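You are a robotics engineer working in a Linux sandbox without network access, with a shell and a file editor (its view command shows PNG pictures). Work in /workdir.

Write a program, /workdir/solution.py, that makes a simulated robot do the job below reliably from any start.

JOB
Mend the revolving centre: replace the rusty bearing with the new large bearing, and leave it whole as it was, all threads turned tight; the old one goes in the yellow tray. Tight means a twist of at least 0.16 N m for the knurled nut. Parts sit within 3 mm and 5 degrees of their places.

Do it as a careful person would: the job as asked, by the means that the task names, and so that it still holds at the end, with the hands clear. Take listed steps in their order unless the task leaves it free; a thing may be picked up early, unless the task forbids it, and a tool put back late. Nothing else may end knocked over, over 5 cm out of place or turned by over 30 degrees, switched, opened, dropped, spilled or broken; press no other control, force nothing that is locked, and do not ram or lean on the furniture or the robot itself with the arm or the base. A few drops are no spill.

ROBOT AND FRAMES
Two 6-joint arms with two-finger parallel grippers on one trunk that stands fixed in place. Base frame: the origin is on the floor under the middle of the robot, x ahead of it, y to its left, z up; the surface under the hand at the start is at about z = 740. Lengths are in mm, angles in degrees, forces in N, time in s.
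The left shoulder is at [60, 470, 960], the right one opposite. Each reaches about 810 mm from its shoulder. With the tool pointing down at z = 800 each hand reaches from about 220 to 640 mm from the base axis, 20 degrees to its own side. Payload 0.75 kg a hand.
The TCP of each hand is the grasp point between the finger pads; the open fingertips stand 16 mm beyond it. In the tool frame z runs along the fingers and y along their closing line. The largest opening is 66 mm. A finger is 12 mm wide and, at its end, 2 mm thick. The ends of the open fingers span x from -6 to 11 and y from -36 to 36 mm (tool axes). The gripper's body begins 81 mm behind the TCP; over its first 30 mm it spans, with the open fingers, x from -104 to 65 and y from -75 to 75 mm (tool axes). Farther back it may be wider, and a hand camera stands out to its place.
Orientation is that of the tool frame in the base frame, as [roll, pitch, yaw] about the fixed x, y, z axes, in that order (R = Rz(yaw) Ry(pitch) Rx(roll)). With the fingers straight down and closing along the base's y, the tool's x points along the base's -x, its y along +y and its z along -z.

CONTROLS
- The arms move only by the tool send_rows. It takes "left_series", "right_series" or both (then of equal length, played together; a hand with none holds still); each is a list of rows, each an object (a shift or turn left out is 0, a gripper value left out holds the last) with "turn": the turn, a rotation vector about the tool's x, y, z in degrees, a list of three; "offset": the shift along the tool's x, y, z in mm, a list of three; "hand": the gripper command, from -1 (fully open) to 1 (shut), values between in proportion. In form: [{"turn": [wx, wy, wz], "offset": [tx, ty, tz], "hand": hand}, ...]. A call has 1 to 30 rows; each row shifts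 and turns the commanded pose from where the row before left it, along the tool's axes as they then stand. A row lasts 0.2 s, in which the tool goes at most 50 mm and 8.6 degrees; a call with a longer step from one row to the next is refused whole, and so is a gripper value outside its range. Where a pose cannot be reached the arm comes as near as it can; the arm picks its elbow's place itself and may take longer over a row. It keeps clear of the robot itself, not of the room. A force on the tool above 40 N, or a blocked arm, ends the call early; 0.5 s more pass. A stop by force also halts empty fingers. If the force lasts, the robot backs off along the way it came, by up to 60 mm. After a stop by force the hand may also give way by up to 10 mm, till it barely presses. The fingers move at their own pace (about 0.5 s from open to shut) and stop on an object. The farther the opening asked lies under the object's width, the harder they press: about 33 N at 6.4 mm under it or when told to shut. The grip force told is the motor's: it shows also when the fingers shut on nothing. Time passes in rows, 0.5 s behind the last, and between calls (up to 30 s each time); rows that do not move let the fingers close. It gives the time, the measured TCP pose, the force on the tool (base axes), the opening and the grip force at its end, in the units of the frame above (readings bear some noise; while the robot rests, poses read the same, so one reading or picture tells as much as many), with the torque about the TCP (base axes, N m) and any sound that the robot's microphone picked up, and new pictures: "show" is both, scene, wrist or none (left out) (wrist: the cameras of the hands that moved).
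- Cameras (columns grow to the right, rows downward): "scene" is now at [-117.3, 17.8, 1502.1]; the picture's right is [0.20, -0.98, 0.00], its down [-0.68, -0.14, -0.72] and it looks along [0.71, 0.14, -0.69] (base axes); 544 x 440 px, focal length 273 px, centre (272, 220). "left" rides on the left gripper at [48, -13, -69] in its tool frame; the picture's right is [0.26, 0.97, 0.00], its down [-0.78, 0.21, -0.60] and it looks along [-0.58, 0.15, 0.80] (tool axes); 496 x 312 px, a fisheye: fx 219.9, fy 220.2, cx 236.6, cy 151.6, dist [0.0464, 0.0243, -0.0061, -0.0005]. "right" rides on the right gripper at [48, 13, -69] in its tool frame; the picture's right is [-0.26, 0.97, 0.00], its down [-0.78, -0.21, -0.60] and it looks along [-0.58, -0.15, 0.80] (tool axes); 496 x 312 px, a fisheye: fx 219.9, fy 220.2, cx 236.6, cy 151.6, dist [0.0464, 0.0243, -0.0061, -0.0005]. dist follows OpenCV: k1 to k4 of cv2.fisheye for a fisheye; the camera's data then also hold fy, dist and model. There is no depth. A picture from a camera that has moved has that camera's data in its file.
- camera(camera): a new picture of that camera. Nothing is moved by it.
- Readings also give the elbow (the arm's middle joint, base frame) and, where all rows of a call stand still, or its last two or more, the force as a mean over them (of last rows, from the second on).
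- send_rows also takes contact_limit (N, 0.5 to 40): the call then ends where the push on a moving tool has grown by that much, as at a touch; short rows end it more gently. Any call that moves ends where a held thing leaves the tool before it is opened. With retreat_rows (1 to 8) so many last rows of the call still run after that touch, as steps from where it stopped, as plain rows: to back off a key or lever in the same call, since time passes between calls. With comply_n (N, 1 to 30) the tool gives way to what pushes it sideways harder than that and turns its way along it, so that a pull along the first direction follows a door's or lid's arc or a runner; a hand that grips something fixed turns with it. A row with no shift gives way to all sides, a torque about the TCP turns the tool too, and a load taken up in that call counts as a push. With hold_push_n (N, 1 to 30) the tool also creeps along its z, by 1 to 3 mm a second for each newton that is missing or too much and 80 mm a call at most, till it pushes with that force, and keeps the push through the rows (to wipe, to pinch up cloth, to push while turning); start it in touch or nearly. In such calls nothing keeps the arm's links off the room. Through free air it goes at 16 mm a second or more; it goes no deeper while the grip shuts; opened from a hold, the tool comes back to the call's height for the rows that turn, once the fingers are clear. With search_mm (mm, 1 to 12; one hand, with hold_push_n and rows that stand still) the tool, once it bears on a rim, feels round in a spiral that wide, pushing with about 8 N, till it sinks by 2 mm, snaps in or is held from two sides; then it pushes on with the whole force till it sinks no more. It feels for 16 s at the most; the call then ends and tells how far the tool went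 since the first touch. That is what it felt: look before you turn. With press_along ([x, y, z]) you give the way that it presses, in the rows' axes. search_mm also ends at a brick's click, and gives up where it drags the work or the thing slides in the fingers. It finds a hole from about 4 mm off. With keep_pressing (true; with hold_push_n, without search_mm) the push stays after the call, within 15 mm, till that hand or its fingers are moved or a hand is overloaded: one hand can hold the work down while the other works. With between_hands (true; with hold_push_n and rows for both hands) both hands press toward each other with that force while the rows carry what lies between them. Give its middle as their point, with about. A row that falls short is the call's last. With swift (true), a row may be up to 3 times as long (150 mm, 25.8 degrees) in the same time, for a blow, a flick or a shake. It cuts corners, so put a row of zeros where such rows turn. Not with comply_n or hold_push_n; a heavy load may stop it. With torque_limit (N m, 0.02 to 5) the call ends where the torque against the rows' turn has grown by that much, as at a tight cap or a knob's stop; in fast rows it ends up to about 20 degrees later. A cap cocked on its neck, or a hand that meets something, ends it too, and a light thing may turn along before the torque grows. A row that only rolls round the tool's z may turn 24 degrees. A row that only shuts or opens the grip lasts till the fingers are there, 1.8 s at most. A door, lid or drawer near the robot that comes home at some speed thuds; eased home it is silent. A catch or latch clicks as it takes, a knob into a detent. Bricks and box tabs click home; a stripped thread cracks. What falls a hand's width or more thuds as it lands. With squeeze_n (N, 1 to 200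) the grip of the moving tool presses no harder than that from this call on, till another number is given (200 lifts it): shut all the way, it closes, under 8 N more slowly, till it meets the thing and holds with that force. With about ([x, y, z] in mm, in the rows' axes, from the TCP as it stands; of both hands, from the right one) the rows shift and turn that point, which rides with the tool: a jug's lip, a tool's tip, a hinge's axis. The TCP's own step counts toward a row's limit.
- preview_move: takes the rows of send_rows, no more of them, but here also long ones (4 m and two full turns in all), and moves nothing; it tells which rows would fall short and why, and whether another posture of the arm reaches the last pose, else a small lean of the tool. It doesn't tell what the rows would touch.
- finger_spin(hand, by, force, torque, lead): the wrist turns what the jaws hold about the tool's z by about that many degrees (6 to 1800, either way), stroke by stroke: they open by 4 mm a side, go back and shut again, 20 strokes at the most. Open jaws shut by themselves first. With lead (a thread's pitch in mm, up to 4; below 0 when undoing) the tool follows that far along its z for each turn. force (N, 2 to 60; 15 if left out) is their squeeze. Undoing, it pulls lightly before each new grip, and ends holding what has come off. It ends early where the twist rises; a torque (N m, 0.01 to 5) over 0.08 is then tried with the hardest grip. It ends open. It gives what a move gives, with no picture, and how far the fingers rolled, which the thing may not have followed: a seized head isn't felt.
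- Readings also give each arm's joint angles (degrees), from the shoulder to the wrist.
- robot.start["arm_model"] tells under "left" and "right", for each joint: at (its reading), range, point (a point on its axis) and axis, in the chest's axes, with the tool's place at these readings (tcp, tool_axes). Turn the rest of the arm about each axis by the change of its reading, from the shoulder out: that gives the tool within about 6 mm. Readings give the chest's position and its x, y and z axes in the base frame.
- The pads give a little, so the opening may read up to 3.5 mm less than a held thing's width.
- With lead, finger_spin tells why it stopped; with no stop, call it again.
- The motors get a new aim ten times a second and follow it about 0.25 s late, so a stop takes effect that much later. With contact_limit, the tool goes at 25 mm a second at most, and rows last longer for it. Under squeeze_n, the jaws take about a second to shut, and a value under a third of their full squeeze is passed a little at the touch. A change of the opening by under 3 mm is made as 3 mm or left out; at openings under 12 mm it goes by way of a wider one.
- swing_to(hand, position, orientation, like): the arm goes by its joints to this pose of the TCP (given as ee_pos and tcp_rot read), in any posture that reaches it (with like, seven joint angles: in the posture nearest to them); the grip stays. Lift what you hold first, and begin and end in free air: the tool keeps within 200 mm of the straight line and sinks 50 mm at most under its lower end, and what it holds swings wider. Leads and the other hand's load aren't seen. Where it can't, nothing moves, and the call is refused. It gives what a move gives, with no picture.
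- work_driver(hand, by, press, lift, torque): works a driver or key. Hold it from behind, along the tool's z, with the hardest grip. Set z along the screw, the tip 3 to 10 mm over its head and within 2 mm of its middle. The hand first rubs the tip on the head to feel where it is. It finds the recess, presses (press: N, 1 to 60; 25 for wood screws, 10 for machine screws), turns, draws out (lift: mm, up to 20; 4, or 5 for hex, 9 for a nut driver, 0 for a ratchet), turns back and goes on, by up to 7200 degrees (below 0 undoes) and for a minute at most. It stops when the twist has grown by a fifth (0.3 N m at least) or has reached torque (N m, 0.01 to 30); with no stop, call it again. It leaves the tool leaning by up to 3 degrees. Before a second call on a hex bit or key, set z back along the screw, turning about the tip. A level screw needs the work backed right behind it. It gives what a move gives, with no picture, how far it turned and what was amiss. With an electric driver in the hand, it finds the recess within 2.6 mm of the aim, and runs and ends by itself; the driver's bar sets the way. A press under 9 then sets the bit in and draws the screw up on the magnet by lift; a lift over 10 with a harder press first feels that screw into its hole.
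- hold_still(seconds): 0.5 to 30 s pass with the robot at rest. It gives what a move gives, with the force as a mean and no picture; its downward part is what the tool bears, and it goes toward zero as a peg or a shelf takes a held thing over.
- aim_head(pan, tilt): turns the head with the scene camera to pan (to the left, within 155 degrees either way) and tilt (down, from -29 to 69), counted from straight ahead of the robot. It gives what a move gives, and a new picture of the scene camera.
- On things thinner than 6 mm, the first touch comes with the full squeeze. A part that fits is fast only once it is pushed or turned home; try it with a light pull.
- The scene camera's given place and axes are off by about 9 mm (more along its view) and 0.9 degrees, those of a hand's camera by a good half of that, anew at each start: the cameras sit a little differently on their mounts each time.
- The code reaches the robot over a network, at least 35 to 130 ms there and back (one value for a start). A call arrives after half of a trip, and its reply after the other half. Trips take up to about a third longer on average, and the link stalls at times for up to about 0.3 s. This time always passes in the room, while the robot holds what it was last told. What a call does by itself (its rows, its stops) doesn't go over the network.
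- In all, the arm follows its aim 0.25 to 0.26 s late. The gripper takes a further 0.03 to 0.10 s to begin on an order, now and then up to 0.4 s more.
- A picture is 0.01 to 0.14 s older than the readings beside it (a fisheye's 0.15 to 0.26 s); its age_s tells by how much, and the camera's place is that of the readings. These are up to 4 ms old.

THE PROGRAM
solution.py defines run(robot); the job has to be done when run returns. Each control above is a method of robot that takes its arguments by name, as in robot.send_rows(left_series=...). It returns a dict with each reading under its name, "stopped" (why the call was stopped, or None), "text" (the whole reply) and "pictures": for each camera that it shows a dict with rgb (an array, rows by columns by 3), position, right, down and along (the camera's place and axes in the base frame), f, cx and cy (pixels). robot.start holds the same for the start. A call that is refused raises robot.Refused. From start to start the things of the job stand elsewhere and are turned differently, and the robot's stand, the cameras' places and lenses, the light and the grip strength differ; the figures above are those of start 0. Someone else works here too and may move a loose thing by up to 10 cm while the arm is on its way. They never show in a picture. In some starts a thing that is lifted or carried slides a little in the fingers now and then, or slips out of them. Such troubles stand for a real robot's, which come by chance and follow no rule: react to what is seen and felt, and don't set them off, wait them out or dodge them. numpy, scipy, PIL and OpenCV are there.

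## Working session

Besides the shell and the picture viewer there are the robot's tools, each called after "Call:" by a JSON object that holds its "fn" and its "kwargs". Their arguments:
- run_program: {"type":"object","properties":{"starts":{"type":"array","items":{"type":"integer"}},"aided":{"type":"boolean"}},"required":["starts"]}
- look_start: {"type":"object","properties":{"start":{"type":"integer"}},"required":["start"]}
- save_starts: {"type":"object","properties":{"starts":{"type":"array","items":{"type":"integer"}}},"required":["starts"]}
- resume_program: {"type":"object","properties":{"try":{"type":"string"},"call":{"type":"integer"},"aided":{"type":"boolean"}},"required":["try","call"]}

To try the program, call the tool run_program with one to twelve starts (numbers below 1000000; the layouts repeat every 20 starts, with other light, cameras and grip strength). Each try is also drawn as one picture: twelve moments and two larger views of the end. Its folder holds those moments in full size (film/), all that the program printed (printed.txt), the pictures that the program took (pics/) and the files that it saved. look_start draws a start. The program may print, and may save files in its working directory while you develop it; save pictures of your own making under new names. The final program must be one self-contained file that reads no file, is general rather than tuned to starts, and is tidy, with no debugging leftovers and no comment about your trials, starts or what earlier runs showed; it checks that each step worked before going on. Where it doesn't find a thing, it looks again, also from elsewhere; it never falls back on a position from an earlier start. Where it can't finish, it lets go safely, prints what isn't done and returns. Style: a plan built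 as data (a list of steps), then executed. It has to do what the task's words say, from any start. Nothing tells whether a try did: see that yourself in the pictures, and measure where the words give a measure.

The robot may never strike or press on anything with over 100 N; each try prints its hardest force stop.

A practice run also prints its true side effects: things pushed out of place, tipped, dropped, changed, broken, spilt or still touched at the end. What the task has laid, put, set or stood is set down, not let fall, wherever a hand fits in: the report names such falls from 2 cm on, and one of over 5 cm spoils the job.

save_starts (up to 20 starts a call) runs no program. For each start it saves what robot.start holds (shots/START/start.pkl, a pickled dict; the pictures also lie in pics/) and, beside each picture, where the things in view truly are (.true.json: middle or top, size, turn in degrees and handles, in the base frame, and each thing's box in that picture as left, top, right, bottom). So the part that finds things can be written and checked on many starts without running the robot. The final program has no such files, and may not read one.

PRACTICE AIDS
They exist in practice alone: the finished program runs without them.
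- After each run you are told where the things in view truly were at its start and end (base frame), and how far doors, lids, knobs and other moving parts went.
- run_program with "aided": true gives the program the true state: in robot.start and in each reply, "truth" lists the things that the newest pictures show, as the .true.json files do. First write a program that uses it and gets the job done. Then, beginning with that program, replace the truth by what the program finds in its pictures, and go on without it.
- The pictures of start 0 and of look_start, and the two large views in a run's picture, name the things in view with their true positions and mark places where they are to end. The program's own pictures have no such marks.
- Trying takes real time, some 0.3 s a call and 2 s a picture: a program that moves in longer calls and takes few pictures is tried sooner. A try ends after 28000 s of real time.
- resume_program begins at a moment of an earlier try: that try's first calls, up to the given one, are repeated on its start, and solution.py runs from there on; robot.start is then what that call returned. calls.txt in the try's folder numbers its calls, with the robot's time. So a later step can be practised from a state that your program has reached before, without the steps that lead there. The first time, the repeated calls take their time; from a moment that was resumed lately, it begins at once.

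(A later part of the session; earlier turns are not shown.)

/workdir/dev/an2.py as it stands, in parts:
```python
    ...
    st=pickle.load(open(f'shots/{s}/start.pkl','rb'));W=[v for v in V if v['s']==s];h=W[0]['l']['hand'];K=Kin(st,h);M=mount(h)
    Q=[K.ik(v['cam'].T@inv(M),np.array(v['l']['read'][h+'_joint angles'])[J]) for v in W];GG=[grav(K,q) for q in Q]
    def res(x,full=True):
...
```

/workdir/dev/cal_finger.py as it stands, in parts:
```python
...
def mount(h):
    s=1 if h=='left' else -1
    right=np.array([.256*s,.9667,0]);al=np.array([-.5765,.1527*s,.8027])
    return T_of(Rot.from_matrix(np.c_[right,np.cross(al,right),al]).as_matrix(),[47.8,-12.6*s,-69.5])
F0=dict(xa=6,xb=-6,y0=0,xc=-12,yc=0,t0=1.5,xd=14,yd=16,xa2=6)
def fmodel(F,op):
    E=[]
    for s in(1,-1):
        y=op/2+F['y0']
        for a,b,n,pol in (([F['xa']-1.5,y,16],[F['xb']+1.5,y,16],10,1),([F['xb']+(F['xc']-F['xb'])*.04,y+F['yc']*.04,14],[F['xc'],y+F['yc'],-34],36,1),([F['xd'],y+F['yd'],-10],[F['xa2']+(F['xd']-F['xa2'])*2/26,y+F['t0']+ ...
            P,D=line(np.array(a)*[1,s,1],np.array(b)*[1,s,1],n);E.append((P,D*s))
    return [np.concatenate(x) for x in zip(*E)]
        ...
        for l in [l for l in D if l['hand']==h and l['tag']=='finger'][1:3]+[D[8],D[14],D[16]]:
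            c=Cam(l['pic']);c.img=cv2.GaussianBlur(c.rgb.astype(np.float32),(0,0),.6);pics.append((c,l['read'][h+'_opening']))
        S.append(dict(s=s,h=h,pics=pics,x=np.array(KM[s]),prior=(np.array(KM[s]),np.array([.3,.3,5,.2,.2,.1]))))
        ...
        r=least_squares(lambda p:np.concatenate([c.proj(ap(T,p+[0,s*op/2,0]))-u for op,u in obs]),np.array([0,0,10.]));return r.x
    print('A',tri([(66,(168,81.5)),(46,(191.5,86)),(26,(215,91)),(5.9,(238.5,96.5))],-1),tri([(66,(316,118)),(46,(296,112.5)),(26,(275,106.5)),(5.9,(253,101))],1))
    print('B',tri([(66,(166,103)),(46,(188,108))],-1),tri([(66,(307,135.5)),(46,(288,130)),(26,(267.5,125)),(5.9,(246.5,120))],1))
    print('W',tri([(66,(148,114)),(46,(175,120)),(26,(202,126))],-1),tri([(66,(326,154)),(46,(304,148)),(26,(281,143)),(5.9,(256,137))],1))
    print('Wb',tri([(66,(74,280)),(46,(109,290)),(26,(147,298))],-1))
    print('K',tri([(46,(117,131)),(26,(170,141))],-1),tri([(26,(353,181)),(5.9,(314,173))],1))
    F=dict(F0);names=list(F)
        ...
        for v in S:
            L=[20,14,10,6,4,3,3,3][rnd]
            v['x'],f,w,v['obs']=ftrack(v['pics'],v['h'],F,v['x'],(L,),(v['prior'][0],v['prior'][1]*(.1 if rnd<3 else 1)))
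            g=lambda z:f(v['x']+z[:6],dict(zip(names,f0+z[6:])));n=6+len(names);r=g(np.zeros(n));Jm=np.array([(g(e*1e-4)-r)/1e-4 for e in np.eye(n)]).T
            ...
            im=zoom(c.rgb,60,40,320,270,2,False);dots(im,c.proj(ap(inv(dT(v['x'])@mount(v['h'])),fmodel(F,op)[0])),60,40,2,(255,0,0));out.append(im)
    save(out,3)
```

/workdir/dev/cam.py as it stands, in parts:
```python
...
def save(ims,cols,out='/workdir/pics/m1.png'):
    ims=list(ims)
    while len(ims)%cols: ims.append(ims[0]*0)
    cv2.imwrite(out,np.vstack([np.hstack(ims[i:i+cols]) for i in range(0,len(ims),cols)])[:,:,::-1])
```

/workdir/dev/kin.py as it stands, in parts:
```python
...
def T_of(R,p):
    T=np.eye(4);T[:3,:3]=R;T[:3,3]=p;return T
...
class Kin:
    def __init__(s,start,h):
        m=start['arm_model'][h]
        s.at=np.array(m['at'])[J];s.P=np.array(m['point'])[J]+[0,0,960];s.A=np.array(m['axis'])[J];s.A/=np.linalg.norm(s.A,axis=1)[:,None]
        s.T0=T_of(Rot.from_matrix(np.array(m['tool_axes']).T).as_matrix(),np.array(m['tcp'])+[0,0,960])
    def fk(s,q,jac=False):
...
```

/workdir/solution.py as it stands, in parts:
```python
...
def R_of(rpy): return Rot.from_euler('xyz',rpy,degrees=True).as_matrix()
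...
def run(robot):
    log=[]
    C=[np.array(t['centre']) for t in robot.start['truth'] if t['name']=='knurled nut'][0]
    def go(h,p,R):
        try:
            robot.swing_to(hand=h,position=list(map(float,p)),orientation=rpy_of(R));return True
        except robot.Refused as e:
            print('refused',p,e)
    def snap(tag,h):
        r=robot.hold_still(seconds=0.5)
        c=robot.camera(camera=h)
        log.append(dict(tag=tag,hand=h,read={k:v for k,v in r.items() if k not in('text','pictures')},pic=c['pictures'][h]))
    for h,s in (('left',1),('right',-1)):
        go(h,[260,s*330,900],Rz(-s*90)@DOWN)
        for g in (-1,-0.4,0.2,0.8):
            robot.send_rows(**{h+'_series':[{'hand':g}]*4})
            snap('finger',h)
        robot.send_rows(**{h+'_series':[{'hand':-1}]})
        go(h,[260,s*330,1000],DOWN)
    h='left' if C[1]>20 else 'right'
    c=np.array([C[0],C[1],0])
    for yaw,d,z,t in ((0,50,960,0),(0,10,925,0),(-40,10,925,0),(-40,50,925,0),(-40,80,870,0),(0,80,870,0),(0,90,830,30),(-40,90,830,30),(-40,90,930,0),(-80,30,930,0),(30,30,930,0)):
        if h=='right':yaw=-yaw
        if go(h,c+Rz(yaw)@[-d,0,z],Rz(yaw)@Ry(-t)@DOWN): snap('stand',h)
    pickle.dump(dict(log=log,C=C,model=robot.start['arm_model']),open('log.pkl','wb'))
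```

View /workdir/pics/m1.png

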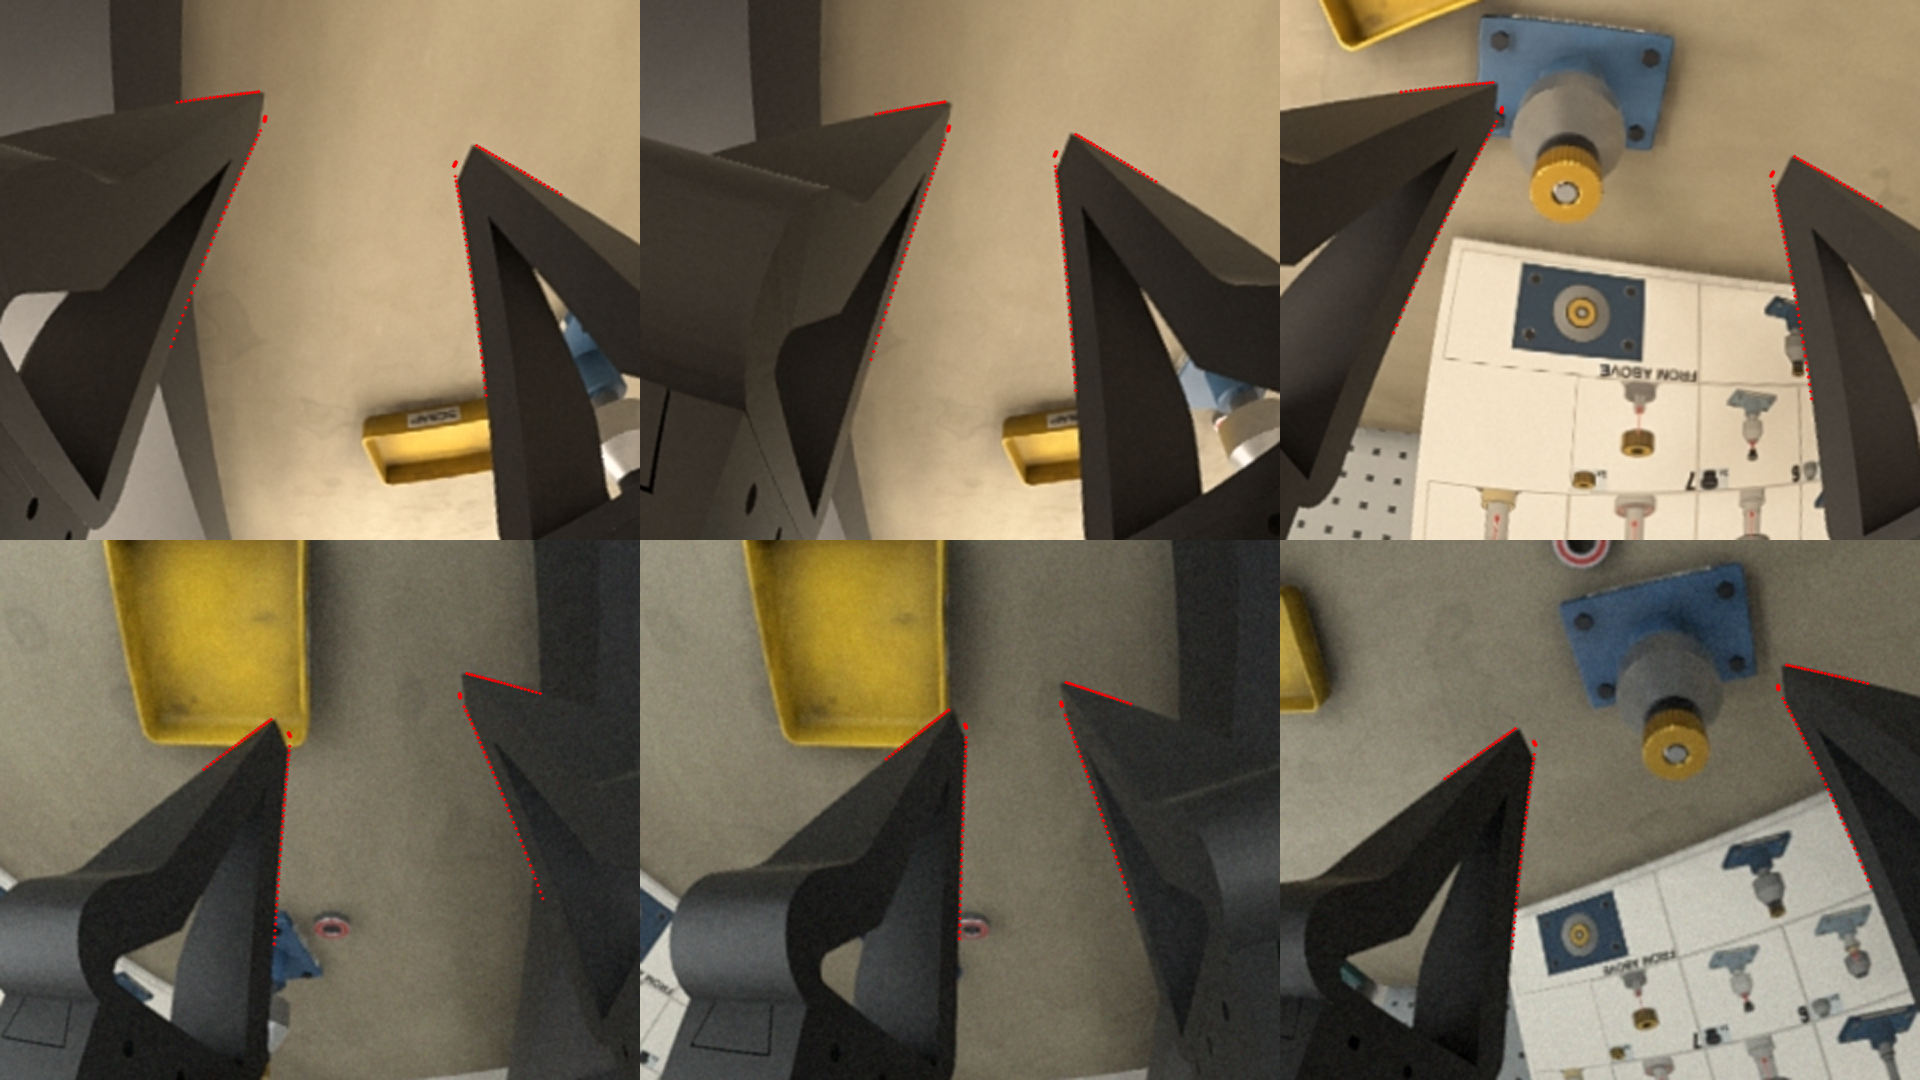

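```bash
cd /workdir; python3 - <<'EOF'
s=open('dev/cal_finger.py').read()
s=s.replace("F0=dict(xa=6,xb=-6,y0=0,xc=-12,yc=0,t0=1.5,xd=14,yd=16,xa2=6)","F0=dict(xb=-1.2,y0=-.3,xc=-18,yc=5,t0=1.,xd=13.,yd=12.3,xa2=8.5)")
s=s.replace("[F['xa']-1.5,y,16],[F['xb']+1.5,y,16]","[7.5,y,16],[0,y,16]").replace("L=[20,14,10,6,4,3,3,3][rnd]","L=[10,8,6,4,3,3,3,3][rnd]").replace("(.1 if rnd<3 else 1)","1")
s=s.replace("    print('A'","    if 0:print('A'").replace("    print('B'","    if 0:print('B'").replace("    print('W","    if 0:print('W").replace("    print('K'","    if 0:print('K'")
s=s.replace("    save(out,3)","    save(out[::2],4)")
open('dev/cal_finger.py','w').write(s)
EOF
python3 dev/cal_finger.py | tail -10
```

```text
{'xb': -1.13, 'y0': 0.03, 'xc': -19.24, 'yc': 4.98, 't0': 2.22, 'xd': 13.73, 'yd': 13.49, 'xa2': 8.55} [0.95 0.96 0.99 0.95 0.97 0.98 0.97 0.94]
{'xb': -1.13, 'y0': 0.03, 'xc': -19.23, 'yc': 4.98, 't0': 2.22, 'xd': 13.73, 'yd': 13.5, 'xa2': 8.55} [0.95 0.96 0.99 0.95 0.97 0.98 0.97 0.94]
0 [ 1.   -0.08  1.   -0.2   0.15  0.06] [ 0.99 -0.09  3.26 -0.22  0.13  0.02] [ 0.97 -0.1   3.29 -0.26  0.08 -0.03]
1 [-5.   -0.66 -0.4   0.05 -0.05  0.1 ] [-4.85 -0.53 -0.79 -0.   -0.15  0.14] [-4.85 -0.53 -0.79 -0.   -0.2   0.15]
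2 [11.4   2.66 -6.   -0.14  0.47 -0.1 ] [11.23  3.06 -4.54 -0.12  0.52 -0.15] [11.21  3.06 -4.47 -0.13  0.41 -0.17]
3 [ 7.25 -2.4  -7.3  -0.6   0.3   0.08] [ 7.12 -2.44 -5.67 -0.6   0.35  0.07] [ 7.12 -2.43 -5.66 -0.55  0.31  0.09]
4 [ 3.35  2.05 -0.9  -0.43  0.1   0.04] [ 3.37  2.53 -0.21 -0.37  0.1  -0.06] [ 3.36  2.51 -0.19 -0.4   0.08 -0.12]
8 [-0.4   2.15 -2.3  -0.4  -0.16 -0.07] [-0.29  2.33 -0.77 -0.48 -0.17  0.04] [-0.26  2.4  -0.82 -0.3  -0.13  0.23]
9 [ 9.15 -3.1  -8.4  -0.18 -0.22 -0.03] [ 9.07 -2.93 -7.03 -0.27 -0.19  0.1 ] [ 9.05 -2.77 -7.01 -0.06 -0.11  0.38]
11 [ 5.7   1.8  -2.4   0.    0.03  0.08] [ 5.82  2.48 -1.7   0.3   0.02 -0.18] [ 5.76  2.3  -1.68  0.03 -0.01 -0.62]
```

```bash
cd /workdir
python3 - <<'EOF'
import sys;sys.path.insert(0,'dev')
from cal_finger import *
d=pickle.load(open('runs/004_start1/log.pkl','rb'))['log'];c=Cam(d[0]['pic']);M=dT(np.array([-4.85,-.53,-.79,0,-.15,.14]))@mount('left')
for u in[(314,173),(345,173),(362,186),(371,208),(371,235),(358,270),(330,310)]:
    r=M[:3,:3]@c.ray(np.array(u,float));o=M[:3,3];t=(2.95+1.6-.1*o[2]-o[1])/(r[1]+.1*r[2]);print(u,o+t*r)
for u in[(95,115),(60,141)]:
  for z in(-44,):
    r=M[:3,:3]@c.ray(np.array(u,float));o=M[:3,3];t=(z-o[2])/r[2];print(u,o+t*r+[0,2.95,0])
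for s in(0,3):
  D=pickle.load(open(f'runs/004_start{s}/log.pkl','rb'))['log']
  for l in D[:12:2]:
    h=l['hand'];r=l['read'];print(h,(inv(T_of(R_of(r[h+'_tcp_rot']),r[h+'_ee_pos']))@Cam(l['pic']).T)[:3,3],end=' ')
  print()
EOF
```

```text
(314, 173) [ 20.03   8.53 -39.8 ]
(345, 173) [ 26.17   9.18 -46.27]
(362, 186) [ 27.52   9.59 -50.42]
(371, 208) [ 26.87   9.94 -53.92]
(371, 235) [ 24.71  10.23 -56.81]
(358, 270) [ 19.96  10.51 -59.59]
(330, 310) [ 11.04  10.82 -62.65]
(95, 115) [ 25.47 -27.21 -44.  ]
(60, 141) [ 18.67 -35.43 -44.  ]
left [ 47.55 -12.95 -69.27] left [ 47.61 -12.68 -69.51] right [ 48.27  12.22 -69.43] right [ 48.17  12.4  -69.25] left [ 48.11 -13.05 -69.62] left [ 47.62 -12.91 -69.54] 
left [ 48.09 -12.48 -69.37] left [ 48.4  -12.57 -69.38] right [ 43.74  12.35 -64.39] right [ 43.73  12.04 -64.38] left [ 47.79 -12.31 -69.56] left [ 47.76 -12.37 -69.78] 
```

```bash
cd /workdir; cat > dev/core.py <<'EOF'
import cv2
import numpy as np
from scipy.spatial import ConvexHull
from scipy.spatial.transform import Rotation

UP = np.array([0.0, 0.0, 1.0])


class Trouble(Exception):
    """A step did not work."""


def note(*words):
    print(*words)


# ---------------------------------------------------------------- geometry

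def turn(vector):
    """Rotation matrix of a rotation vector in degrees."""
    return cv2.Rodrigues(np.radians(np.asarray(vector, float)))[0]


def turn_of(matrix):
    return Rotation.from_matrix(matrix).as_rotvec(degrees=True)


def pose(position=(0, 0, 0), axes=None):
    result = np.eye(4)
    result[:3, 3] = position
    if axes is not None:
        result[:3, :3] = axes
    return result


def inverse(frame):
    return pose(-frame[:3, :3].T @ frame[:3, 3], frame[:3, :3].T)


def apply(frame, points):
    return np.asarray(points, float) @ frame[:3, :3].T + frame[:3, 3]


def nudge(step):
    """Frame of a six-vector: shift in mm, then turn in degrees."""
    return pose(step[:3], turn(step[3:6]))


def step_of(frame):
    return np.r_[frame[:3, 3], turn_of(frame[:3, :3])]


def gap(goal, now):
    """Shift and turn from one pose to another, in the axes they are given in."""
    return np.r_[goal[:3, 3] - now[:3, 3], turn_of(goal[:3, :3] @ now[:3, :3].T)]


def shifted(frame, by):
    return pose(frame[:3, 3] + by, frame[:3, :3])


def slope(function, at, size=1e-3):
    base = function(at)
    return base, np.array([(function(at + size * e) - base) / size for e in np.eye(len(at))]).T


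def hand_axes(heading, lean=0.0):
    """Fingers down, the camera looking towards heading, the tips leaning that way."""
    return turn([0, 0, heading]) @ turn([0, -lean, 0]) @ np.diag([-1.0, 1.0, -1.0])


def tilt(frame):
    return np.degrees(np.arccos(np.clip(abs(frame[2, 2]), 0, 1)))


# ---------------------------------------------------------------- pictures

class Picture:
    def __init__(self, data):
        self.rgb = data["rgb"]
        self.smooth = cv2.GaussianBlur(self.rgb.astype(np.float32), (0, 0), 0.7)
        self.focal = np.array([data["f"], data.get("fy", data["f"])])
        self.centre = np.array([data["cx"], data["cy"]])
        self.dist = data.get("dist")
        self.size = np.array(self.rgb.shape[1::-1])
        axes = np.c_[data["right"], data["down"], data["along"]]
        self.frame = pose(data["position"], Rotation.from_matrix(axes).as_matrix())

    def _stretch(self, angle):
        k, s = self.dist, angle * angle
        return 1 + s * (k[0] + s * (k[1] + s * (k[2] + s * k[3])))

    def project(self, points):
        """Pixels of points given in the camera's frame."""
        if self.dist is None:
            return points[..., :2] / np.maximum(points[..., 2:], 1) * self.focal + self.centre
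        off = np.hypot(points[..., 0], points[..., 1]) + 1e-9
        angle = np.minimum(np.arctan2(off, points[..., 2]), 1.6)
        scale = angle * self._stretch(angle) / off
        return points[..., :2] * scale[..., None] * self.focal + self.centre

    def rays(self, pixels):
        flat = (np.asarray(pixels, float) - self.centre) / self.focal
        off = np.hypot(flat[..., 0], flat[..., 1]) + 1e-9
        angle = np.arctan(off) if self.dist is None else off
        for _ in range(0 if self.dist is None else 10):
            angle = off / self._stretch(angle)
        return np.concatenate([flat * (np.sin(angle) / off)[..., None], np.cos(angle)[..., None]], -1)

    def inside(self, pixels, margin=4):
        framed = np.all((pixels > margin) & (pixels < self.size - 1 - margin), -1)
        if self.dist is None:
            return framed
        return framed & (np.linalg.norm(pixels - self.centre, axis=-1) < 245)

    def sample(self, pixels, image=None):
        x, y = pixels[..., 0].astype(np.float32), pixels[..., 1].astype(np.float32)
        return cv2.remap(self.smooth if image is None else image, x, y, cv2.INTER_LINEAR,
                         borderMode=cv2.BORDER_REPLICATE)


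# ---------------------------------------------------------------- edge models

ANY, BLUE, DARK = 0, 1, 2


def segment(start, end, count, kind=ANY):
    """Edge samples as rows of point, direction and kind."""
    start, end = np.array(start, float), np.array(end, float)
    share = ((np.arange(count) + 0.5) / count)[:, None]
    along = np.tile((end - start) / np.linalg.norm(end - start), (count, 1))
    return np.c_[start + share * (end - start), along, np.full(count, kind)]


def circle(radius, height, count, kind=ANY):
    angle = (np.arange(count) + 0.5) * 2 * np.pi / count
    x, y, zero = np.cos(angle), np.sin(angle), np.zeros(count)
    return np.c_[radius * x, radius * y, zero + height, -y, x, zero, zero + kind]


def limbs(low, high, eye, count):
    """The two outlines of a cylinder or cone between two (radius, height) points."""
    taper = (high[0] - low[0]) / (high[1] - low[1])
    cosine = (low[0] + taper * (eye[2] - low[1])) / (np.hypot(eye[0], eye[1]) + 1e-9)
    if abs(cosine) > 0.95:
        return np.zeros((0, 7))
    edges = []
    for side in (1, -1):
        angle = np.arctan2(eye[1], eye[0]) + side * np.arccos(cosine)
        out = np.array([np.cos(angle), np.sin(angle)])
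        edges.append(segment(np.r_[low[0] * out, low[1]], np.r_[high[0] * out, high[1]], count))
    return np.vstack(edges)


class Turned:
    """A body of revolution: its outer profile as (radius, height) from the foot up, and its bore."""

    def __init__(self, profile, bore=0.0, rings=(), outlined=True):
        self.profile = np.array(profile, float)
        self.bore = bore
        self.rings = rings
        self.outlined = outlined
        self.radius = self.profile[:, 0].max()
        self.height = self.profile[-1, 1]

    def edges(self, eye):
        found = [np.zeros((0, 7))]
        for radius, height in self.rings:
            found.append(circle(radius, height, int(12 + 2.2 * radius)))
        for low, high in zip(self.profile[:-1], self.profile[1:]):
            if self.outlined and high[1] - low[1] > 3:
                found.append(limbs(low, high, eye, int((high[1] - low[1]) / 2.5)))
        return np.vstack(found)

    def hides(self, points, eye, grow):
        levels = self.profile[:, 1] + 1e-6 * np.arange(len(self.profile))
        heights = np.linspace(levels[0] - grow, levels[-1] + grow, int(levels[-1] - levels[0]) + 3)
        radii = np.interp(heights, levels, self.profile[:, 0]) + grow
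        ray = eye - points
        rise = np.where(np.abs(ray[:, 2]) < 1e-3, 1e-3, ray[:, 2])
        share = (heights - points[:, 2:]) / rise[:, None]
        off = np.hypot(points[:, :1] + share * ray[:, :1], points[:, 1:2] + share * ray[:, 1:2])
        hit = ((off < radii) & (off > self.bore - grow) & (share > 0) & (share < 1)).any(1)
        share = -(points[:, :2] * ray[:, :2]).sum(1) / ((ray[:, :2] ** 2).sum(1) + 1e-9)
        near = points + np.clip(share, 0, 1)[:, None] * ray
        wall = np.interp(near[:, 2], heights, radii, left=-1, right=-1)
        return hit | ((np.hypot(near[:, 0], near[:, 1]) < wall) & (share > 0) & (share < 1))


class Plate:
    """The stand's blue plate with its four bolts and its label."""
    HALF = (40.2, 60.2)
    TOP = 11.1

    def edges(self, eye):
        found = []
        for out in np.array([[1, 0], [0, 1], [-1, 0], [0, -1]]):
            side = np.array([-out[1], out[0]])
            half, length = np.abs(out) @ self.HALF, np.abs(side) @ self.HALF - 4
            facing = eye[:2] @ out > half
            height = 1.2 if facing else 8.8
            edge = segment(np.r_[out * half - side * length, height],
                           np.r_[out * half + side * length, height], int(0.7 * length), BLUE)
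            if out[0] == -1:
                edge = edge[np.abs(np.abs(edge[:, 1]) - 40.5) > 4.5]
                if facing:
                    edge[np.abs(edge[:, 1]) < 40, 2] = 8.3
            found.append(edge)
        angle = np.radians(60 * np.arange(7))
        for bolt in np.array([[1, 1], [1, -1], [-1, 1], [-1, -1]]) * [26.2, 46.5]:
            corners = bolt + 5.78 * np.c_[np.cos(angle), np.sin(angle)]
            for a, b in zip(corners[:-1], corners[1:]):
                middle = (a + b) / 2
                height = self.TOP if (eye[:2] - middle) @ (middle - bolt) > 0 else 14.4
                found.append(segment(np.r_[b, height], np.r_[a, height], 3, BLUE))
        return np.vstack(found)

    def hides(self, points, eye, grow):
        return np.zeros(len(points), bool)


class Fingers:
    """Both fingers at one opening, in the tool's frame."""
    TIP = 16.0
    BLADE = ConvexHull([(-1.2, 0, 16), (8.6, 0, 16), (8.6, 2.2, 16), (-1.2, 2.2, 16), (-29, 7.5, -60),
                        (20, 5.6, -40), (20, 27, -40), (-29, 27, -60), (15, 8, -64)]).equations
    KNUCKLE = ConvexHull([(x, y, z) for y in (6, 36) for x, z in
                          ((20, -39), (26.5, -45), (28, -51), (25, -58), (25, -81), (-20, -81))]).equations

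    def __init__(self, opening):
        self.half = opening / 2

    def edges(self, eye):
        found = []
        for side in (1, -1):
            for start, end, count in (((7.5, 0, 16), (0, 0, 16), 10),
                                      ((-1.85, 0.23, 14), (-19.2, 5, -34), 36),
                                      ((13.73, 13.5, -10), (8.95, 3.1, 14), 24)):
                ends = (np.array([start, end]) + [0, self.half, 0]) * [1, side, 1]
                found.append(segment(*ends[::side], count, DARK))
        return np.vstack(found)

    def hides(self, points, eye, grow):
        hit = np.zeros(len(points), bool)
        for side in (1, -1):
            start = points * [1, side, 1] - [0, self.half, 0]
            ray = eye * [1, side, 1] - [0, self.half, 0] - start
            for faces in (self.BLADE, self.KNUCKLE):
                outside = start @ faces[:, :3].T + faces[:, 3] - grow
                closing = ray @ faces[:, :3].T
                share = -outside / np.where(np.abs(closing) < 1e-9, 1e-9, closing)
                enter = np.maximum(np.where(closing < 0, share, 0).max(1), 0)
                hit |= enter < np.minimum(np.where(closing >= 0, share, 1).min(1), 1)
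        return hit


# ---------------------------------------------------------------- fitting models to a picture

class Fit:
    """Moves a group of bodies as one until their edges lie on those of a picture.

    bodies are (shape, frame in the group); screens are (shape, frame in the camera) that hide them.
    """

    def __init__(self, picture, bodies, screens=()):
        self.picture, self.bodies, self.screens = picture, bodies, screens

    def visible(self, frame):
        eye = inverse(frame)[:3, 3]
        found = []
        for shape, place in self.bodies:
            edges = shape.edges(apply(inverse(place), eye))
            if isinstance(shape, Turned):
                edges = edges[~shape.hides(edges[:, :3], apply(inverse(place), eye), -0.35)]
            edges[:, :3], edges[:, 3:6] = apply(place, edges[:, :3]), edges[:, 3:6] @ place[:3, :3].T
            for other, spot in self.bodies:
                if other is not shape and len(edges):
                    back = inverse(spot)
                    grow = 1.2 if isinstance(shape, Plate) else -0.2
                    edges = edges[~other.hides(apply(back, edges[:, :3]), apply(back, eye), grow)]
            found.append(edges)
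        edges = np.vstack(found)
        points = apply(frame, edges[:, :3])
        seen = self.picture.inside(self.picture.project(points))
        for shape, place in self.screens:
            back = inverse(place)
            seen &= ~shape.hides(apply(back, points), back[:3, 3], 1.0)
        return edges[seen]

    def pixels(self, frame, edges):
        spots = self.picture.project(apply(frame, edges[:, :3]))
        along = self.picture.project(apply(frame, edges[:, :3] + 0.3 * edges[:, 3:6])) - spots
        along /= np.linalg.norm(along, axis=1)[:, None] + 1e-9
        return spots, along

    def contrast(self, spots, along, kinds, reach):
        """Edge strength across each sample, by half pixels."""
        across = along[:, ::-1] * [-1, 1]
        steps = np.arange(-reach - 1.5, reach + 1.6, 0.5)
        line = spots[:, None] + steps[None, :, None] * across[:, None]
        colour = sum(self.picture.sample(line + side * along[:, None]) for side in (-1, 0, 1)) / 3
        change = (colour[:, 4:] + colour[:, 3:-1] - colour[:, 1:-3] - colour[:, :-4]) / 3
        strength = np.select([kinds[:, None] == BLUE, kinds[:, None] == DARK],
                             [change[..., 0] - change[..., 2], change.mean(2)],
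                             0.6 * np.linalg.norm(change, axis=2))
        return steps[2:-2], np.maximum(strength, 0), across

    def match(self, frame, edges, reach):
        spots, along = self.pixels(frame, edges)
        steps, strength, across = self.contrast(spots, along, edges[:, 6], reach)
        middle = strength[:, 1:-1]
        peak = (middle >= strength[:, :-2]) & (middle > strength[:, 2:])
        merit = peak * np.sqrt(middle) * np.exp(-0.5 * (steps[1:-1] / (0.7 * reach)) ** 2)
        rows, best = np.arange(len(edges)), merit.argmax(1) + 1
        a, b, c = (strength[rows, best + k] for k in (-1, 0, 1))
        offset = steps[best] + 0.25 * np.clip((a - c) / np.minimum(a - 2 * b + c, -1e-6), -1, 1)
        weight = np.clip((b - 1.5) / 6, 0, 1) * (merit.max(1) > 0)
        return spots + offset[:, None] * across, across, weight

    def refine(self, prior, spread, step, reaches):
        """Step from the prior pose, its information, and the weight and share of matched samples."""
        stiffness = np.linalg.inv(spread)
        for reach in reaches:
            edges = self.visible(prior @ nudge(step))
            if len(edges) < 12:
                return step, np.zeros((6, 6)), 0.0, 0.0
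            targets, across, weight = self.match(prior @ nudge(step), edges, reach)

            def miss(x):
                spots = self.picture.project(apply(prior @ nudge(x), edges[:, :3]))
                return ((spots - targets) * across).sum(1)

            error, jacobian = slope(miss, step)
            for _ in range(4):
                trust = weight / (1 + (error / (0.25 * reach + 0.2)) ** 2) ** 2 / max(1, reach / 3) ** 2
                information = jacobian.T @ (jacobian * trust[:, None])
                change = np.linalg.solve(information + stiffness,
                                         jacobian.T @ (trust * error) + stiffness @ step)
                step, error = step - change, error - jacobian @ change
        close = np.exp(-0.5 * (error / 0.8) ** 2)
        return step, information, float((close * weight).sum()), float((close * np.sqrt(weight)).mean())

    def solve(self, prior, spread, tries=0):
        """Best fit from the prior and from further guesses scattered over its spread."""
        edges = self.visible(prior)
        if len(edges) < 12:
            return Found(prior, np.zeros(6), np.zeros((6, 6)), 0.0, 0.0)
        guesses = [np.zeros(6)]
        if tries:
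            guesses += self.scatter(prior, spread, edges, tries)
        results = [self.refine(prior, spread, guess, (6, 4, 3)) for guess in guesses]
        stiffness = np.linalg.inv(spread)
        step = max(results, key=lambda r: r[2] - 0.5 * r[0] @ stiffness @ r[0])[0]
        return Found(prior, *self.refine(prior, spread, step, (2.5, 2)))

    def scatter(self, prior, spread, edges, keep):
        """The steps out of many random ones whose edges lie best on the blurred picture's."""
        edges = edges[::len(edges) // 150 + 1]
        spots, along = self.pixels(prior, edges)
        across = along[:, ::-1] * [-1, 1]
        _, jacobian = slope(lambda x: self.picture.project(apply(prior @ nudge(x), edges[:, :3])).ravel(),
                            np.zeros(6))
        random = np.random.default_rng(0)
        root = np.linalg.cholesky(spread)
        steps = random.normal(size=(4000, 6)) @ root.T * 1.2
        for blur, shrink in ((2.5, 0.25), (1.5, 0.08), (1.0, 0)):
            image = cv2.GaussianBlur(self.picture.smooth, (0, 0), blur)
            moved = spots + (steps @ jacobian.T).reshape(len(steps), -1, 2)
            change = (self.picture.sample(moved + blur * across, image)
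                      - self.picture.sample(moved - blur * across, image))
            strength = np.select([edges[:, 6] == BLUE, edges[:, 6] == DARK],
                                 [change[..., 0] - change[..., 2], change.mean(2)],
                                 0.4 * np.linalg.norm(change, axis=2))
            order = np.argsort(-np.clip(strength, -25, 25).mean(1))
            if shrink:
                steps = np.repeat(steps[order[:40]], 50, 0)
                steps += random.normal(size=steps.shape) @ root.T * shrink
        chosen = []
        for index in order:
            if all(np.abs(jacobian @ (steps[index] - other)).max() > 3 for other in chosen):
                chosen.append(steps[index])
            if len(chosen) == keep:
                break
        return chosen


class Found:
    def __init__(self, prior, step, information, weight, share):
        self.frame = prior @ nudge(step)
        self.step, self.information, self.weight, self.share = step, information, weight, share


def spread_of(*sigmas):
    return np.diag(np.square(np.array(sigmas, float)))


# ---------------------------------------------------------------- one arm

JOINTS = [0, 1, 3, 4, 5, 6]
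STAND, ZERO, MOUNT, LOCAL = slice(0, 6), slice(6, 12), slice(12, 18), slice(18, 24)
LOCAL_SPREAD = spread_of(0.4, 0.4, 0.6, 0.12, 0.12, 0.15)


class Arm:
    """Moves one arm to true poses in the stand's frame.

    A Kalman filter learns from pictures where the stand is, the joints' zero errors, the camera's
    mount and a small local rest. The joints' sag and friction are learnt from the readings.
    """

    def __init__(self, robot, side, stand):
        self.robot, self.side, self.stand = robot, side, stand
        start = robot.start
        model = start["arm_model"][side]
        chest = np.array(start["chest position"])
        self.home = np.array(model["at"])[JOINTS]
        self.limits = np.array(model["range"])[JOINTS]
        self.points = np.array(model["point"])[JOINTS] + chest
        self.axes = np.array(model["axis"])[JOINTS]
        self.axes /= np.linalg.norm(self.axes, axis=1)[:, None]
        self.tool = pose(model["tcp"] + chest, Rotation.from_matrix(np.array(model["tool_axes"]).T).as_matrix())
        self.read(start)
        self.mount = inverse(self.nominal(self.joints)) @ Picture(start["pictures"][side]).frame
        self.state = np.zeros(24)
        self.spread = spread_of(14, 14, 7, 0.7, 0.7, 3, 1, 0.7, 0.7, 3, 3, 3, 6, 4, 5, 0.4, 0.4, 0.4, *[1] * 6)
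        self.spread[LOCAL, LOCAL] = LOCAL_SPREAD
        self.sag = np.array([0.0, -1.1, -0.7, 0.0, 0.15, 0.0])
        self.friction = np.array([0.45, 0.85, 0.55, 0.15, 0.15, 0.4])
        self.aim = self.joints.copy()
        self.command = self.nominal(self.aim)
        self.seen_from = self.joints.copy()
        self.grip = -1.0

    # kinematics

    def nominal(self, joints, jacobian=False):
        frame, axes, points = np.eye(4), [], []
        for axis, point, angle in zip(self.axes, self.points, joints - self.home):
            axes.append(frame[:3, :3] @ axis)
            points.append(frame[:3, :3] @ point + frame[:3, 3])
            rotation = turn(axis * angle)
            frame = frame @ pose(point - rotation @ point, rotation)
        frame = frame @ self.tool
        if not jacobian:
            return frame
        axes = np.array(axes)
        return frame, np.vstack([np.radians(np.cross(axes, frame[:3, 3] - points).T), axes.T])

    def actual(self, joints, state=None):
        state = self.state if state is None else state
        frame = self.nominal(joints + state[ZERO])
        return inverse(self.stand @ nudge(state[STAND])) @ frame @ nudge(state[LOCAL])

    def camera_in_tool(self, state=None):
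        return nudge((self.state if state is None else state)[MOUNT]) @ self.mount

    def camera(self, state=None):
        return self.actual(self.joints, state) @ self.camera_in_tool(state)

    @property
    def where(self):
        return self.actual(self.joints)

    def solve_nominal(self, goal, joints):
        for _ in range(40):
            frame, jacobian = self.nominal(joints, True)
            error = gap(goal, frame)
            if np.abs(error).max() < 0.005:
                return joints
            change = np.linalg.solve(jacobian.T @ jacobian + 1e-5 * np.eye(6), jacobian.T @ error)
            joints = joints + change * min(1, 15 / np.abs(change).max())
        return None

    def solve(self, goal, joints=None):
        """Joint readings at which the tool is truly at goal, or None."""
        joints = self.joints if joints is None else joints
        frame = self.stand @ nudge(self.state[STAND]) @ goal @ inverse(nudge(self.state[LOCAL]))
        joints = self.solve_nominal(frame, joints + self.state[ZERO])
        return None if joints is None else joints - self.state[ZERO]

    # readings

    def read(self, reply):
        side = self.side
        joints = np.array(reply[side + "_joint angles"])[JOINTS]
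        axes = Rotation.from_euler("xyz", reply[side + "_tcp_rot"], degrees=True).as_matrix()
        frame, jacobian = self.nominal(joints, True)
        weight = np.array([8.0, 8, 8, 15, 15, 15])
        error, jacobian = gap(pose(reply[side + "_ee_pos"], axes), frame) * weight, jacobian * weight[:, None]
        self.joints = joints + np.linalg.solve(jacobian.T @ jacobian + 900 * np.eye(6), jacobian.T @ error)
        self.opening = reply[side + "_opening"]
        self.force = np.array(reply.get(side + "_mean force", reply[side + "_ft_force"]))
        self.moment = np.array(reply[side + "_moment"])
        self.reply = reply
        return reply

    def rows(self, series, **options):
        return self.read(self.robot.send_rows(**{self.side + "_series": series}, **options))

    def picture(self):
        picture = Picture(self.rows([{}], show="wrist")["pictures"][self.side]
                          if False else self._shot())
        return picture

    def _shot(self):
        self.rows([{}])
        return self.robot.camera(camera=self.side)["pictures"][self.side]

    # learning from pictures

    def drift(self):
        """Lets the local rest fade with the way gone since the last picture."""
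        way = np.linalg.norm((self.joints - self.seen_from) * [1, 1, 1, 1, 1, 0.4])
        self.seen_from = self.joints.copy()
        keep = np.exp(-way / 25 - 0.03)
        self.state[LOCAL] *= keep
        self.spread[LOCAL] *= keep
        self.spread[:, LOCAL] *= keep
        self.spread[LOCAL, LOCAL] += LOCAL_SPREAD * (1 - keep ** 2)

    def learn(self, predict, picture, bodies, screens, least):
        """Fits bodies whose pose in the camera follows from the state, and updates the state."""
        prior = predict(self.state)
        _, jacobian = slope(lambda state: step_of(inverse(prior) @ predict(state)), self.state)
        spread = jacobian @ self.spread @ jacobian.T + spread_of(0.1, 0.1, 0.1, 0.03, 0.03, 0.03)
        fit = Fit(picture, bodies, screens)
        found = fit.solve(prior, spread, 6 if np.trace(spread[:3, :3]) > 9 else 0)
        if found.share < least:
            found = fit.solve(prior, 4 * spread, 6)
            self.spread[LOCAL, LOCAL] *= 4 if found.share >= least else 1
        found.good = found.share >= least and found.weight > 20
        self.last_fit = fit, found
        if not found.good:
            return found
        noise = np.linalg.inv(0.5 * found.information + 1e-4 * np.eye(6))
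        measured = found.step + np.linalg.solve(found.information + 1e-4 * np.eye(6),
                                                np.linalg.solve(spread, found.step))
        noise += spread_of(0.1, 0.1, 0.1, 0.03, 0.03, 0.03)
        state = self.state
        for _ in range(3):
            expected, jacobian = slope(lambda x: step_of(inverse(prior) @ predict(x)), state)
            gain = self.spread @ jacobian.T @ np.linalg.inv(jacobian @ self.spread @ jacobian.T + noise)
            state = self.state + gain @ (measured - expected - jacobian @ (self.state - state))
        self.state = state
        self.spread = self.spread - gain @ jacobian @ self.spread
        self.spread = (self.spread + self.spread.T) / 2
        return found

    def finger_screen(self):
        return Fingers(self.opening), inverse(self.camera_in_tool())

    # moving

    def lag(self, joints):
        """How far the aim lies from the joints in the middle of their friction band."""
        return self.sag

    def send(self, aims, **options):
        series = []
        for aim in aims:
            frame = self.nominal(aim)
            move = step_of(inverse(self.command) @ frame)
            parts = int(max(np.linalg.norm(move[:3]) / 48, np.linalg.norm(move[3:]) / 8.4)) + 1
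            origin = self.command
            for part in range(1, parts + 1):
                frame = origin @ nudge(move * part / parts)
                row = step_of(inverse(self.command) @ frame)
                series.append({"offset": row[:3].tolist(), "turn": row[3:].tolist()})
                self.command = frame
            self.aim = aim
        for first in range(0, len(series), 30):
            if self.rows(series[first:first + 30], **options)["stopped"]:
                self.forget_aim()
                return False
        return True

    def forget_aim(self):
        self.aim = self.joints + self.sag
        self.command = self.nominal(self.aim)

    def track(self, goals, pace):
        """Joint readings along straight lines through the goals."""
        path, here, joints = [], self.where, self.joints
        for goal in goals:
            move = gap(goal, here)
            count = int(np.ceil(1.3 * max(np.linalg.norm(move[:3]) / pace, np.linalg.norm(move[3:]) / 6, 0.1)))
            for share in (np.arange(count) + 1) / count:
                share -= 0.6 * np.sin(2 * np.pi * share) / (2 * np.pi)
                joints = self.solve(pose(here[:3, 3] + share * move[:3], turn(share * move[3:]) @ here[:3, :3]),
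                                    joints)
                if joints is None:
                    raise Trouble("a pose is out of reach")
                path.append(joints)
            here = goal
        return path

    def move(self, *goals, pace=25.0, learn=True, **options):
        """Goes through the goals, leading each joint by its sag and friction."""
        dead = np.array([0.02, 0.06, 0.05, 0.05, 0.05, 0.3])
        aims, aim, joints, heading = [], self.aim.copy(), self.joints.copy(), np.zeros(6)
        for target in self.track(goals, pace):
            going = np.abs(target - joints) > dead
            heading = np.where(going, np.sign(target - joints), heading)
            lead = self.lag(target) + heading * self.friction
            if not aims:
                aims.append(np.where(going, joints + self.lag(target) + 0.8 * heading * self.friction, aim))
            aim, joints = np.where(going, target + lead, aim), np.where(going, target, joints)
            aims.append(aim)
        before = self.joints
        done = self.send(aims, **options)
        if done and learn:
            self.learn_lag(heading, before)
        return done

    def learn_lag(self, heading, before):
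        surprise = self.aim - self.joints - self.lag(self.joints) - heading * self.friction
        moved = np.abs(self.joints - before) > 0.04
        telling = (heading != 0) & (moved | (surprise * heading > 0))
        surprise = np.where(telling, np.clip(surprise, -0.8, 0.8), 0)
        rate = np.array([0.5, 0.5, 0.4, 0.25, 0.25, 0.4])
        self.sag += rate * surprise * [0.4, 1, 1, 0.4, 1, 0.4]
        self.friction = np.maximum(self.friction + 0.5 * rate * surprise * heading, 0.05)

    def settle(self, goal, within=0.5, tries=5):
        """Corrects until the tool rests at goal; gives what is left."""
        for attempt in range(tries + 1):
            left = gap(goal, self.where)
            if attempt == tries or (np.hypot(*left[:2]) < within and abs(left[2]) < 1.6 * within
                                    and np.abs(left[3:5]).max() < 0.4 + within / 2):
                self.settled = attempt
                return left
            self.move(goal, pace=3.0)

    def swing(self, goal):
        """Goes by the joints, after which the commanded pose is known exactly."""
        aim = self.solve(goal)
        if aim is None:
            raise Trouble("a pose is out of reach")
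        aim = aim + self.sag
        frame = self.nominal(aim)
        self.read(self.robot.swing_to(
            hand=self.side, position=frame[:3, 3].tolist(), like=np.insert(aim, 2, 0).tolist(),
            orientation=Rotation.from_matrix(frame[:3, :3]).as_euler("xyz", degrees=True).tolist()))
        self.aim, self.command = aim, frame

    def open_to(self, width):
        self.rows([{"hand": float(np.clip(1 - width / 33.3, -1, 1))}])

    def shut(self, **options):
        self.rows([{"hand": 1.0}], **options)
        self.rows([{}])
EOF
cat > dev/dbg.py <<'EOF'


# ---- DEBUG
import pickle
np.set_printoptions(precision=2,suppress=True,linewidth=170)
class Logged:
    def __init__(s,robot): s._r=robot;s.start=robot.start;s.Refused=robot.Refused;s.log=[];s.shots=[];s.n=0;s.truth={}
    def __getattr__(s,name):
        f=getattr(s._r,name)
        def g(**k):
            r=f(**k);s.n+=name!='preview_move'
            if r.get('truth'): s.truth={t['name']:t for t in r['truth']}
            s.log.append((name,k,{a:b for a,b in r.items() if a!='pictures'}));return r
        return g
def overlay(pic,fits,text=''):
    im=cv2.resize(pic.rgb,None,fx=2,fy=2,interpolation=cv2.INTER_CUBIC)
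    for fit,found in fits:
        e=fit.visible(found.frame)
        if len(e)==0: continue
        uv,_=fit.pixels(found.frame,e);t,n,w=fit.match(found.frame,e,2);ok=(np.abs(((t-uv)*n).sum(1))<1)&(w>0)
        for p,o in zip(uv,ok): cv2.circle(im,(int((p[0]*2+.5)*16),int((p[1]*2+.5)*16)),14,(0,255,0) if o else (255,0,0),-1,cv2.LINE_AA,4)
        text+=' %.2f/%d'%(found.share,found.weight)
    cv2.putText(im,text,(130,18),0,.55,(255,255,255),3);cv2.putText(im,text,(130,18),0,.55,(0,0,0),1)
    return im
EOF
cat > dev/exp1.py <<'EOF'

POST=Turned([(20,11),(20,46),(11,46),(11,65)],outlined=False)
CONE=Turned([(27.1,0),(27.1,25.8),(14.3,48)],rings=[(27.1,0),(27.1,25.8)])
COLLAR=Turned([(13.6,0),(13.6,10)],rings=[(13.6,0)])
NUT=Turned([(13.85,0),(13.85,14)],bore=5.3,rings=[(13.85,.5),(13.85,14),(5.3,14)])
def run(robot):
    robot=Logged(robot)
    try: main(robot)
    finally: pickle.dump(dict(log=robot.log,shots=robot.shots,start=robot.start),open('log.pkl','wb'))
def main(robot):
    C=[np.array(t['centre']) for t in robot.start['truth'] if t['name']=='knurled nut'][0]
    stand=pose([C[0],C[1],740])
    A=Arm(robot,'left',stand);B=Arm(robot,'right',stand)
    B.swing(pose([250-C[0],-350-C[1],300],hand_axes(30)))
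    hd=np.degrees(np.arctan2(C[1]-470,C[0]-60))
    bodies=[(Plate(),pose()),(POST,pose()),(CONE,pose([0,0,65])),(COLLAR,pose([0,0,113])),(NUT,pose([0,0,124]))]
    def look(tag,fingers=False):
        p=A.picture();A.drift();fits=[]
        if fingers:
            A.learn(lambda s:inverse(A.camera_in_tool(s)),p,[(Fingers(A.opening),pose())],(),.5);fits.append(A.last_fit)
        w=A.where
        f=A.learn(lambda s:inverse(A.camera(s)),p,bodies,[A.finger_screen()],.45);fits.append(A.last_fit)
        print(robot.n,tag,'share %.2f'%f.share,'jump',gap(A.where,w),'at',A.where[:3,3],'tilt %.2f'%tilt(A.where))
        robot.shots.append(dict(tag=tag,rgb=p.rgb,cam=A.camera(),tool=A.where,opening=A.opening,truth=robot.truth))
        cv2.imwrite('v%02d.jpg'%len(robot.shots),overlay(p,fits,tag)[:,:,::-1])
    def P(h,d,z,lean=0): return pose(turn([0,0,h])@[-d,0,z],hand_axes(h,lean))
    A.swing(P(hd,60,220));look('a',True)
    A.open_to(45)
    A.move(P(hd+45,40,190));look('b',True)
    A.move(P(hd-30,40,190));look('c',True)
    A.move(P(hd,0,170));print(A.settle(P(hd,0,170)),A.settled);look('d')
    print(A.state,A.sag,A.friction)
    A.move(P(hd,0,155),pace=8);print(A.settle(P(hd,0,155)),A.settled);look('e')
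    A.move(P(hd,0,141.5),pace=5);print(A.settle(P(hd,0,141.5)),A.settled);look('f')
    A.shut();print('open',A.opening,A.force,A.where[:3,3]);look('shut')
    for i in range(6):
        r=A.read(robot.finger_spin(hand='left',by=-360,lead=-1.5,force=25,torque=0.5));A.forget_aim()
        print([l for l in r['text'].split('\n') if not l.startswith(('right','chest','head','left_e','left_tcp'))]);look('spin');print(robot.truth.get('knurled nut'))
        if A.opening<29: break
    A.move(shifted(A.where,[0,0,25]),pace=5);look('up');print(robot.truth.get('knurled nut'))
EOF
cat > dev/build.sh <<'EOF'
#!/bin/bash
cd /workdir; cat "$@" > solution.py; python3 -m py_compile solution.py
EOF
chmod +x dev/build.sh; dev/build.sh dev/core.py dev/dbg.py dev/exp1.py
```

```text
(no output)
```

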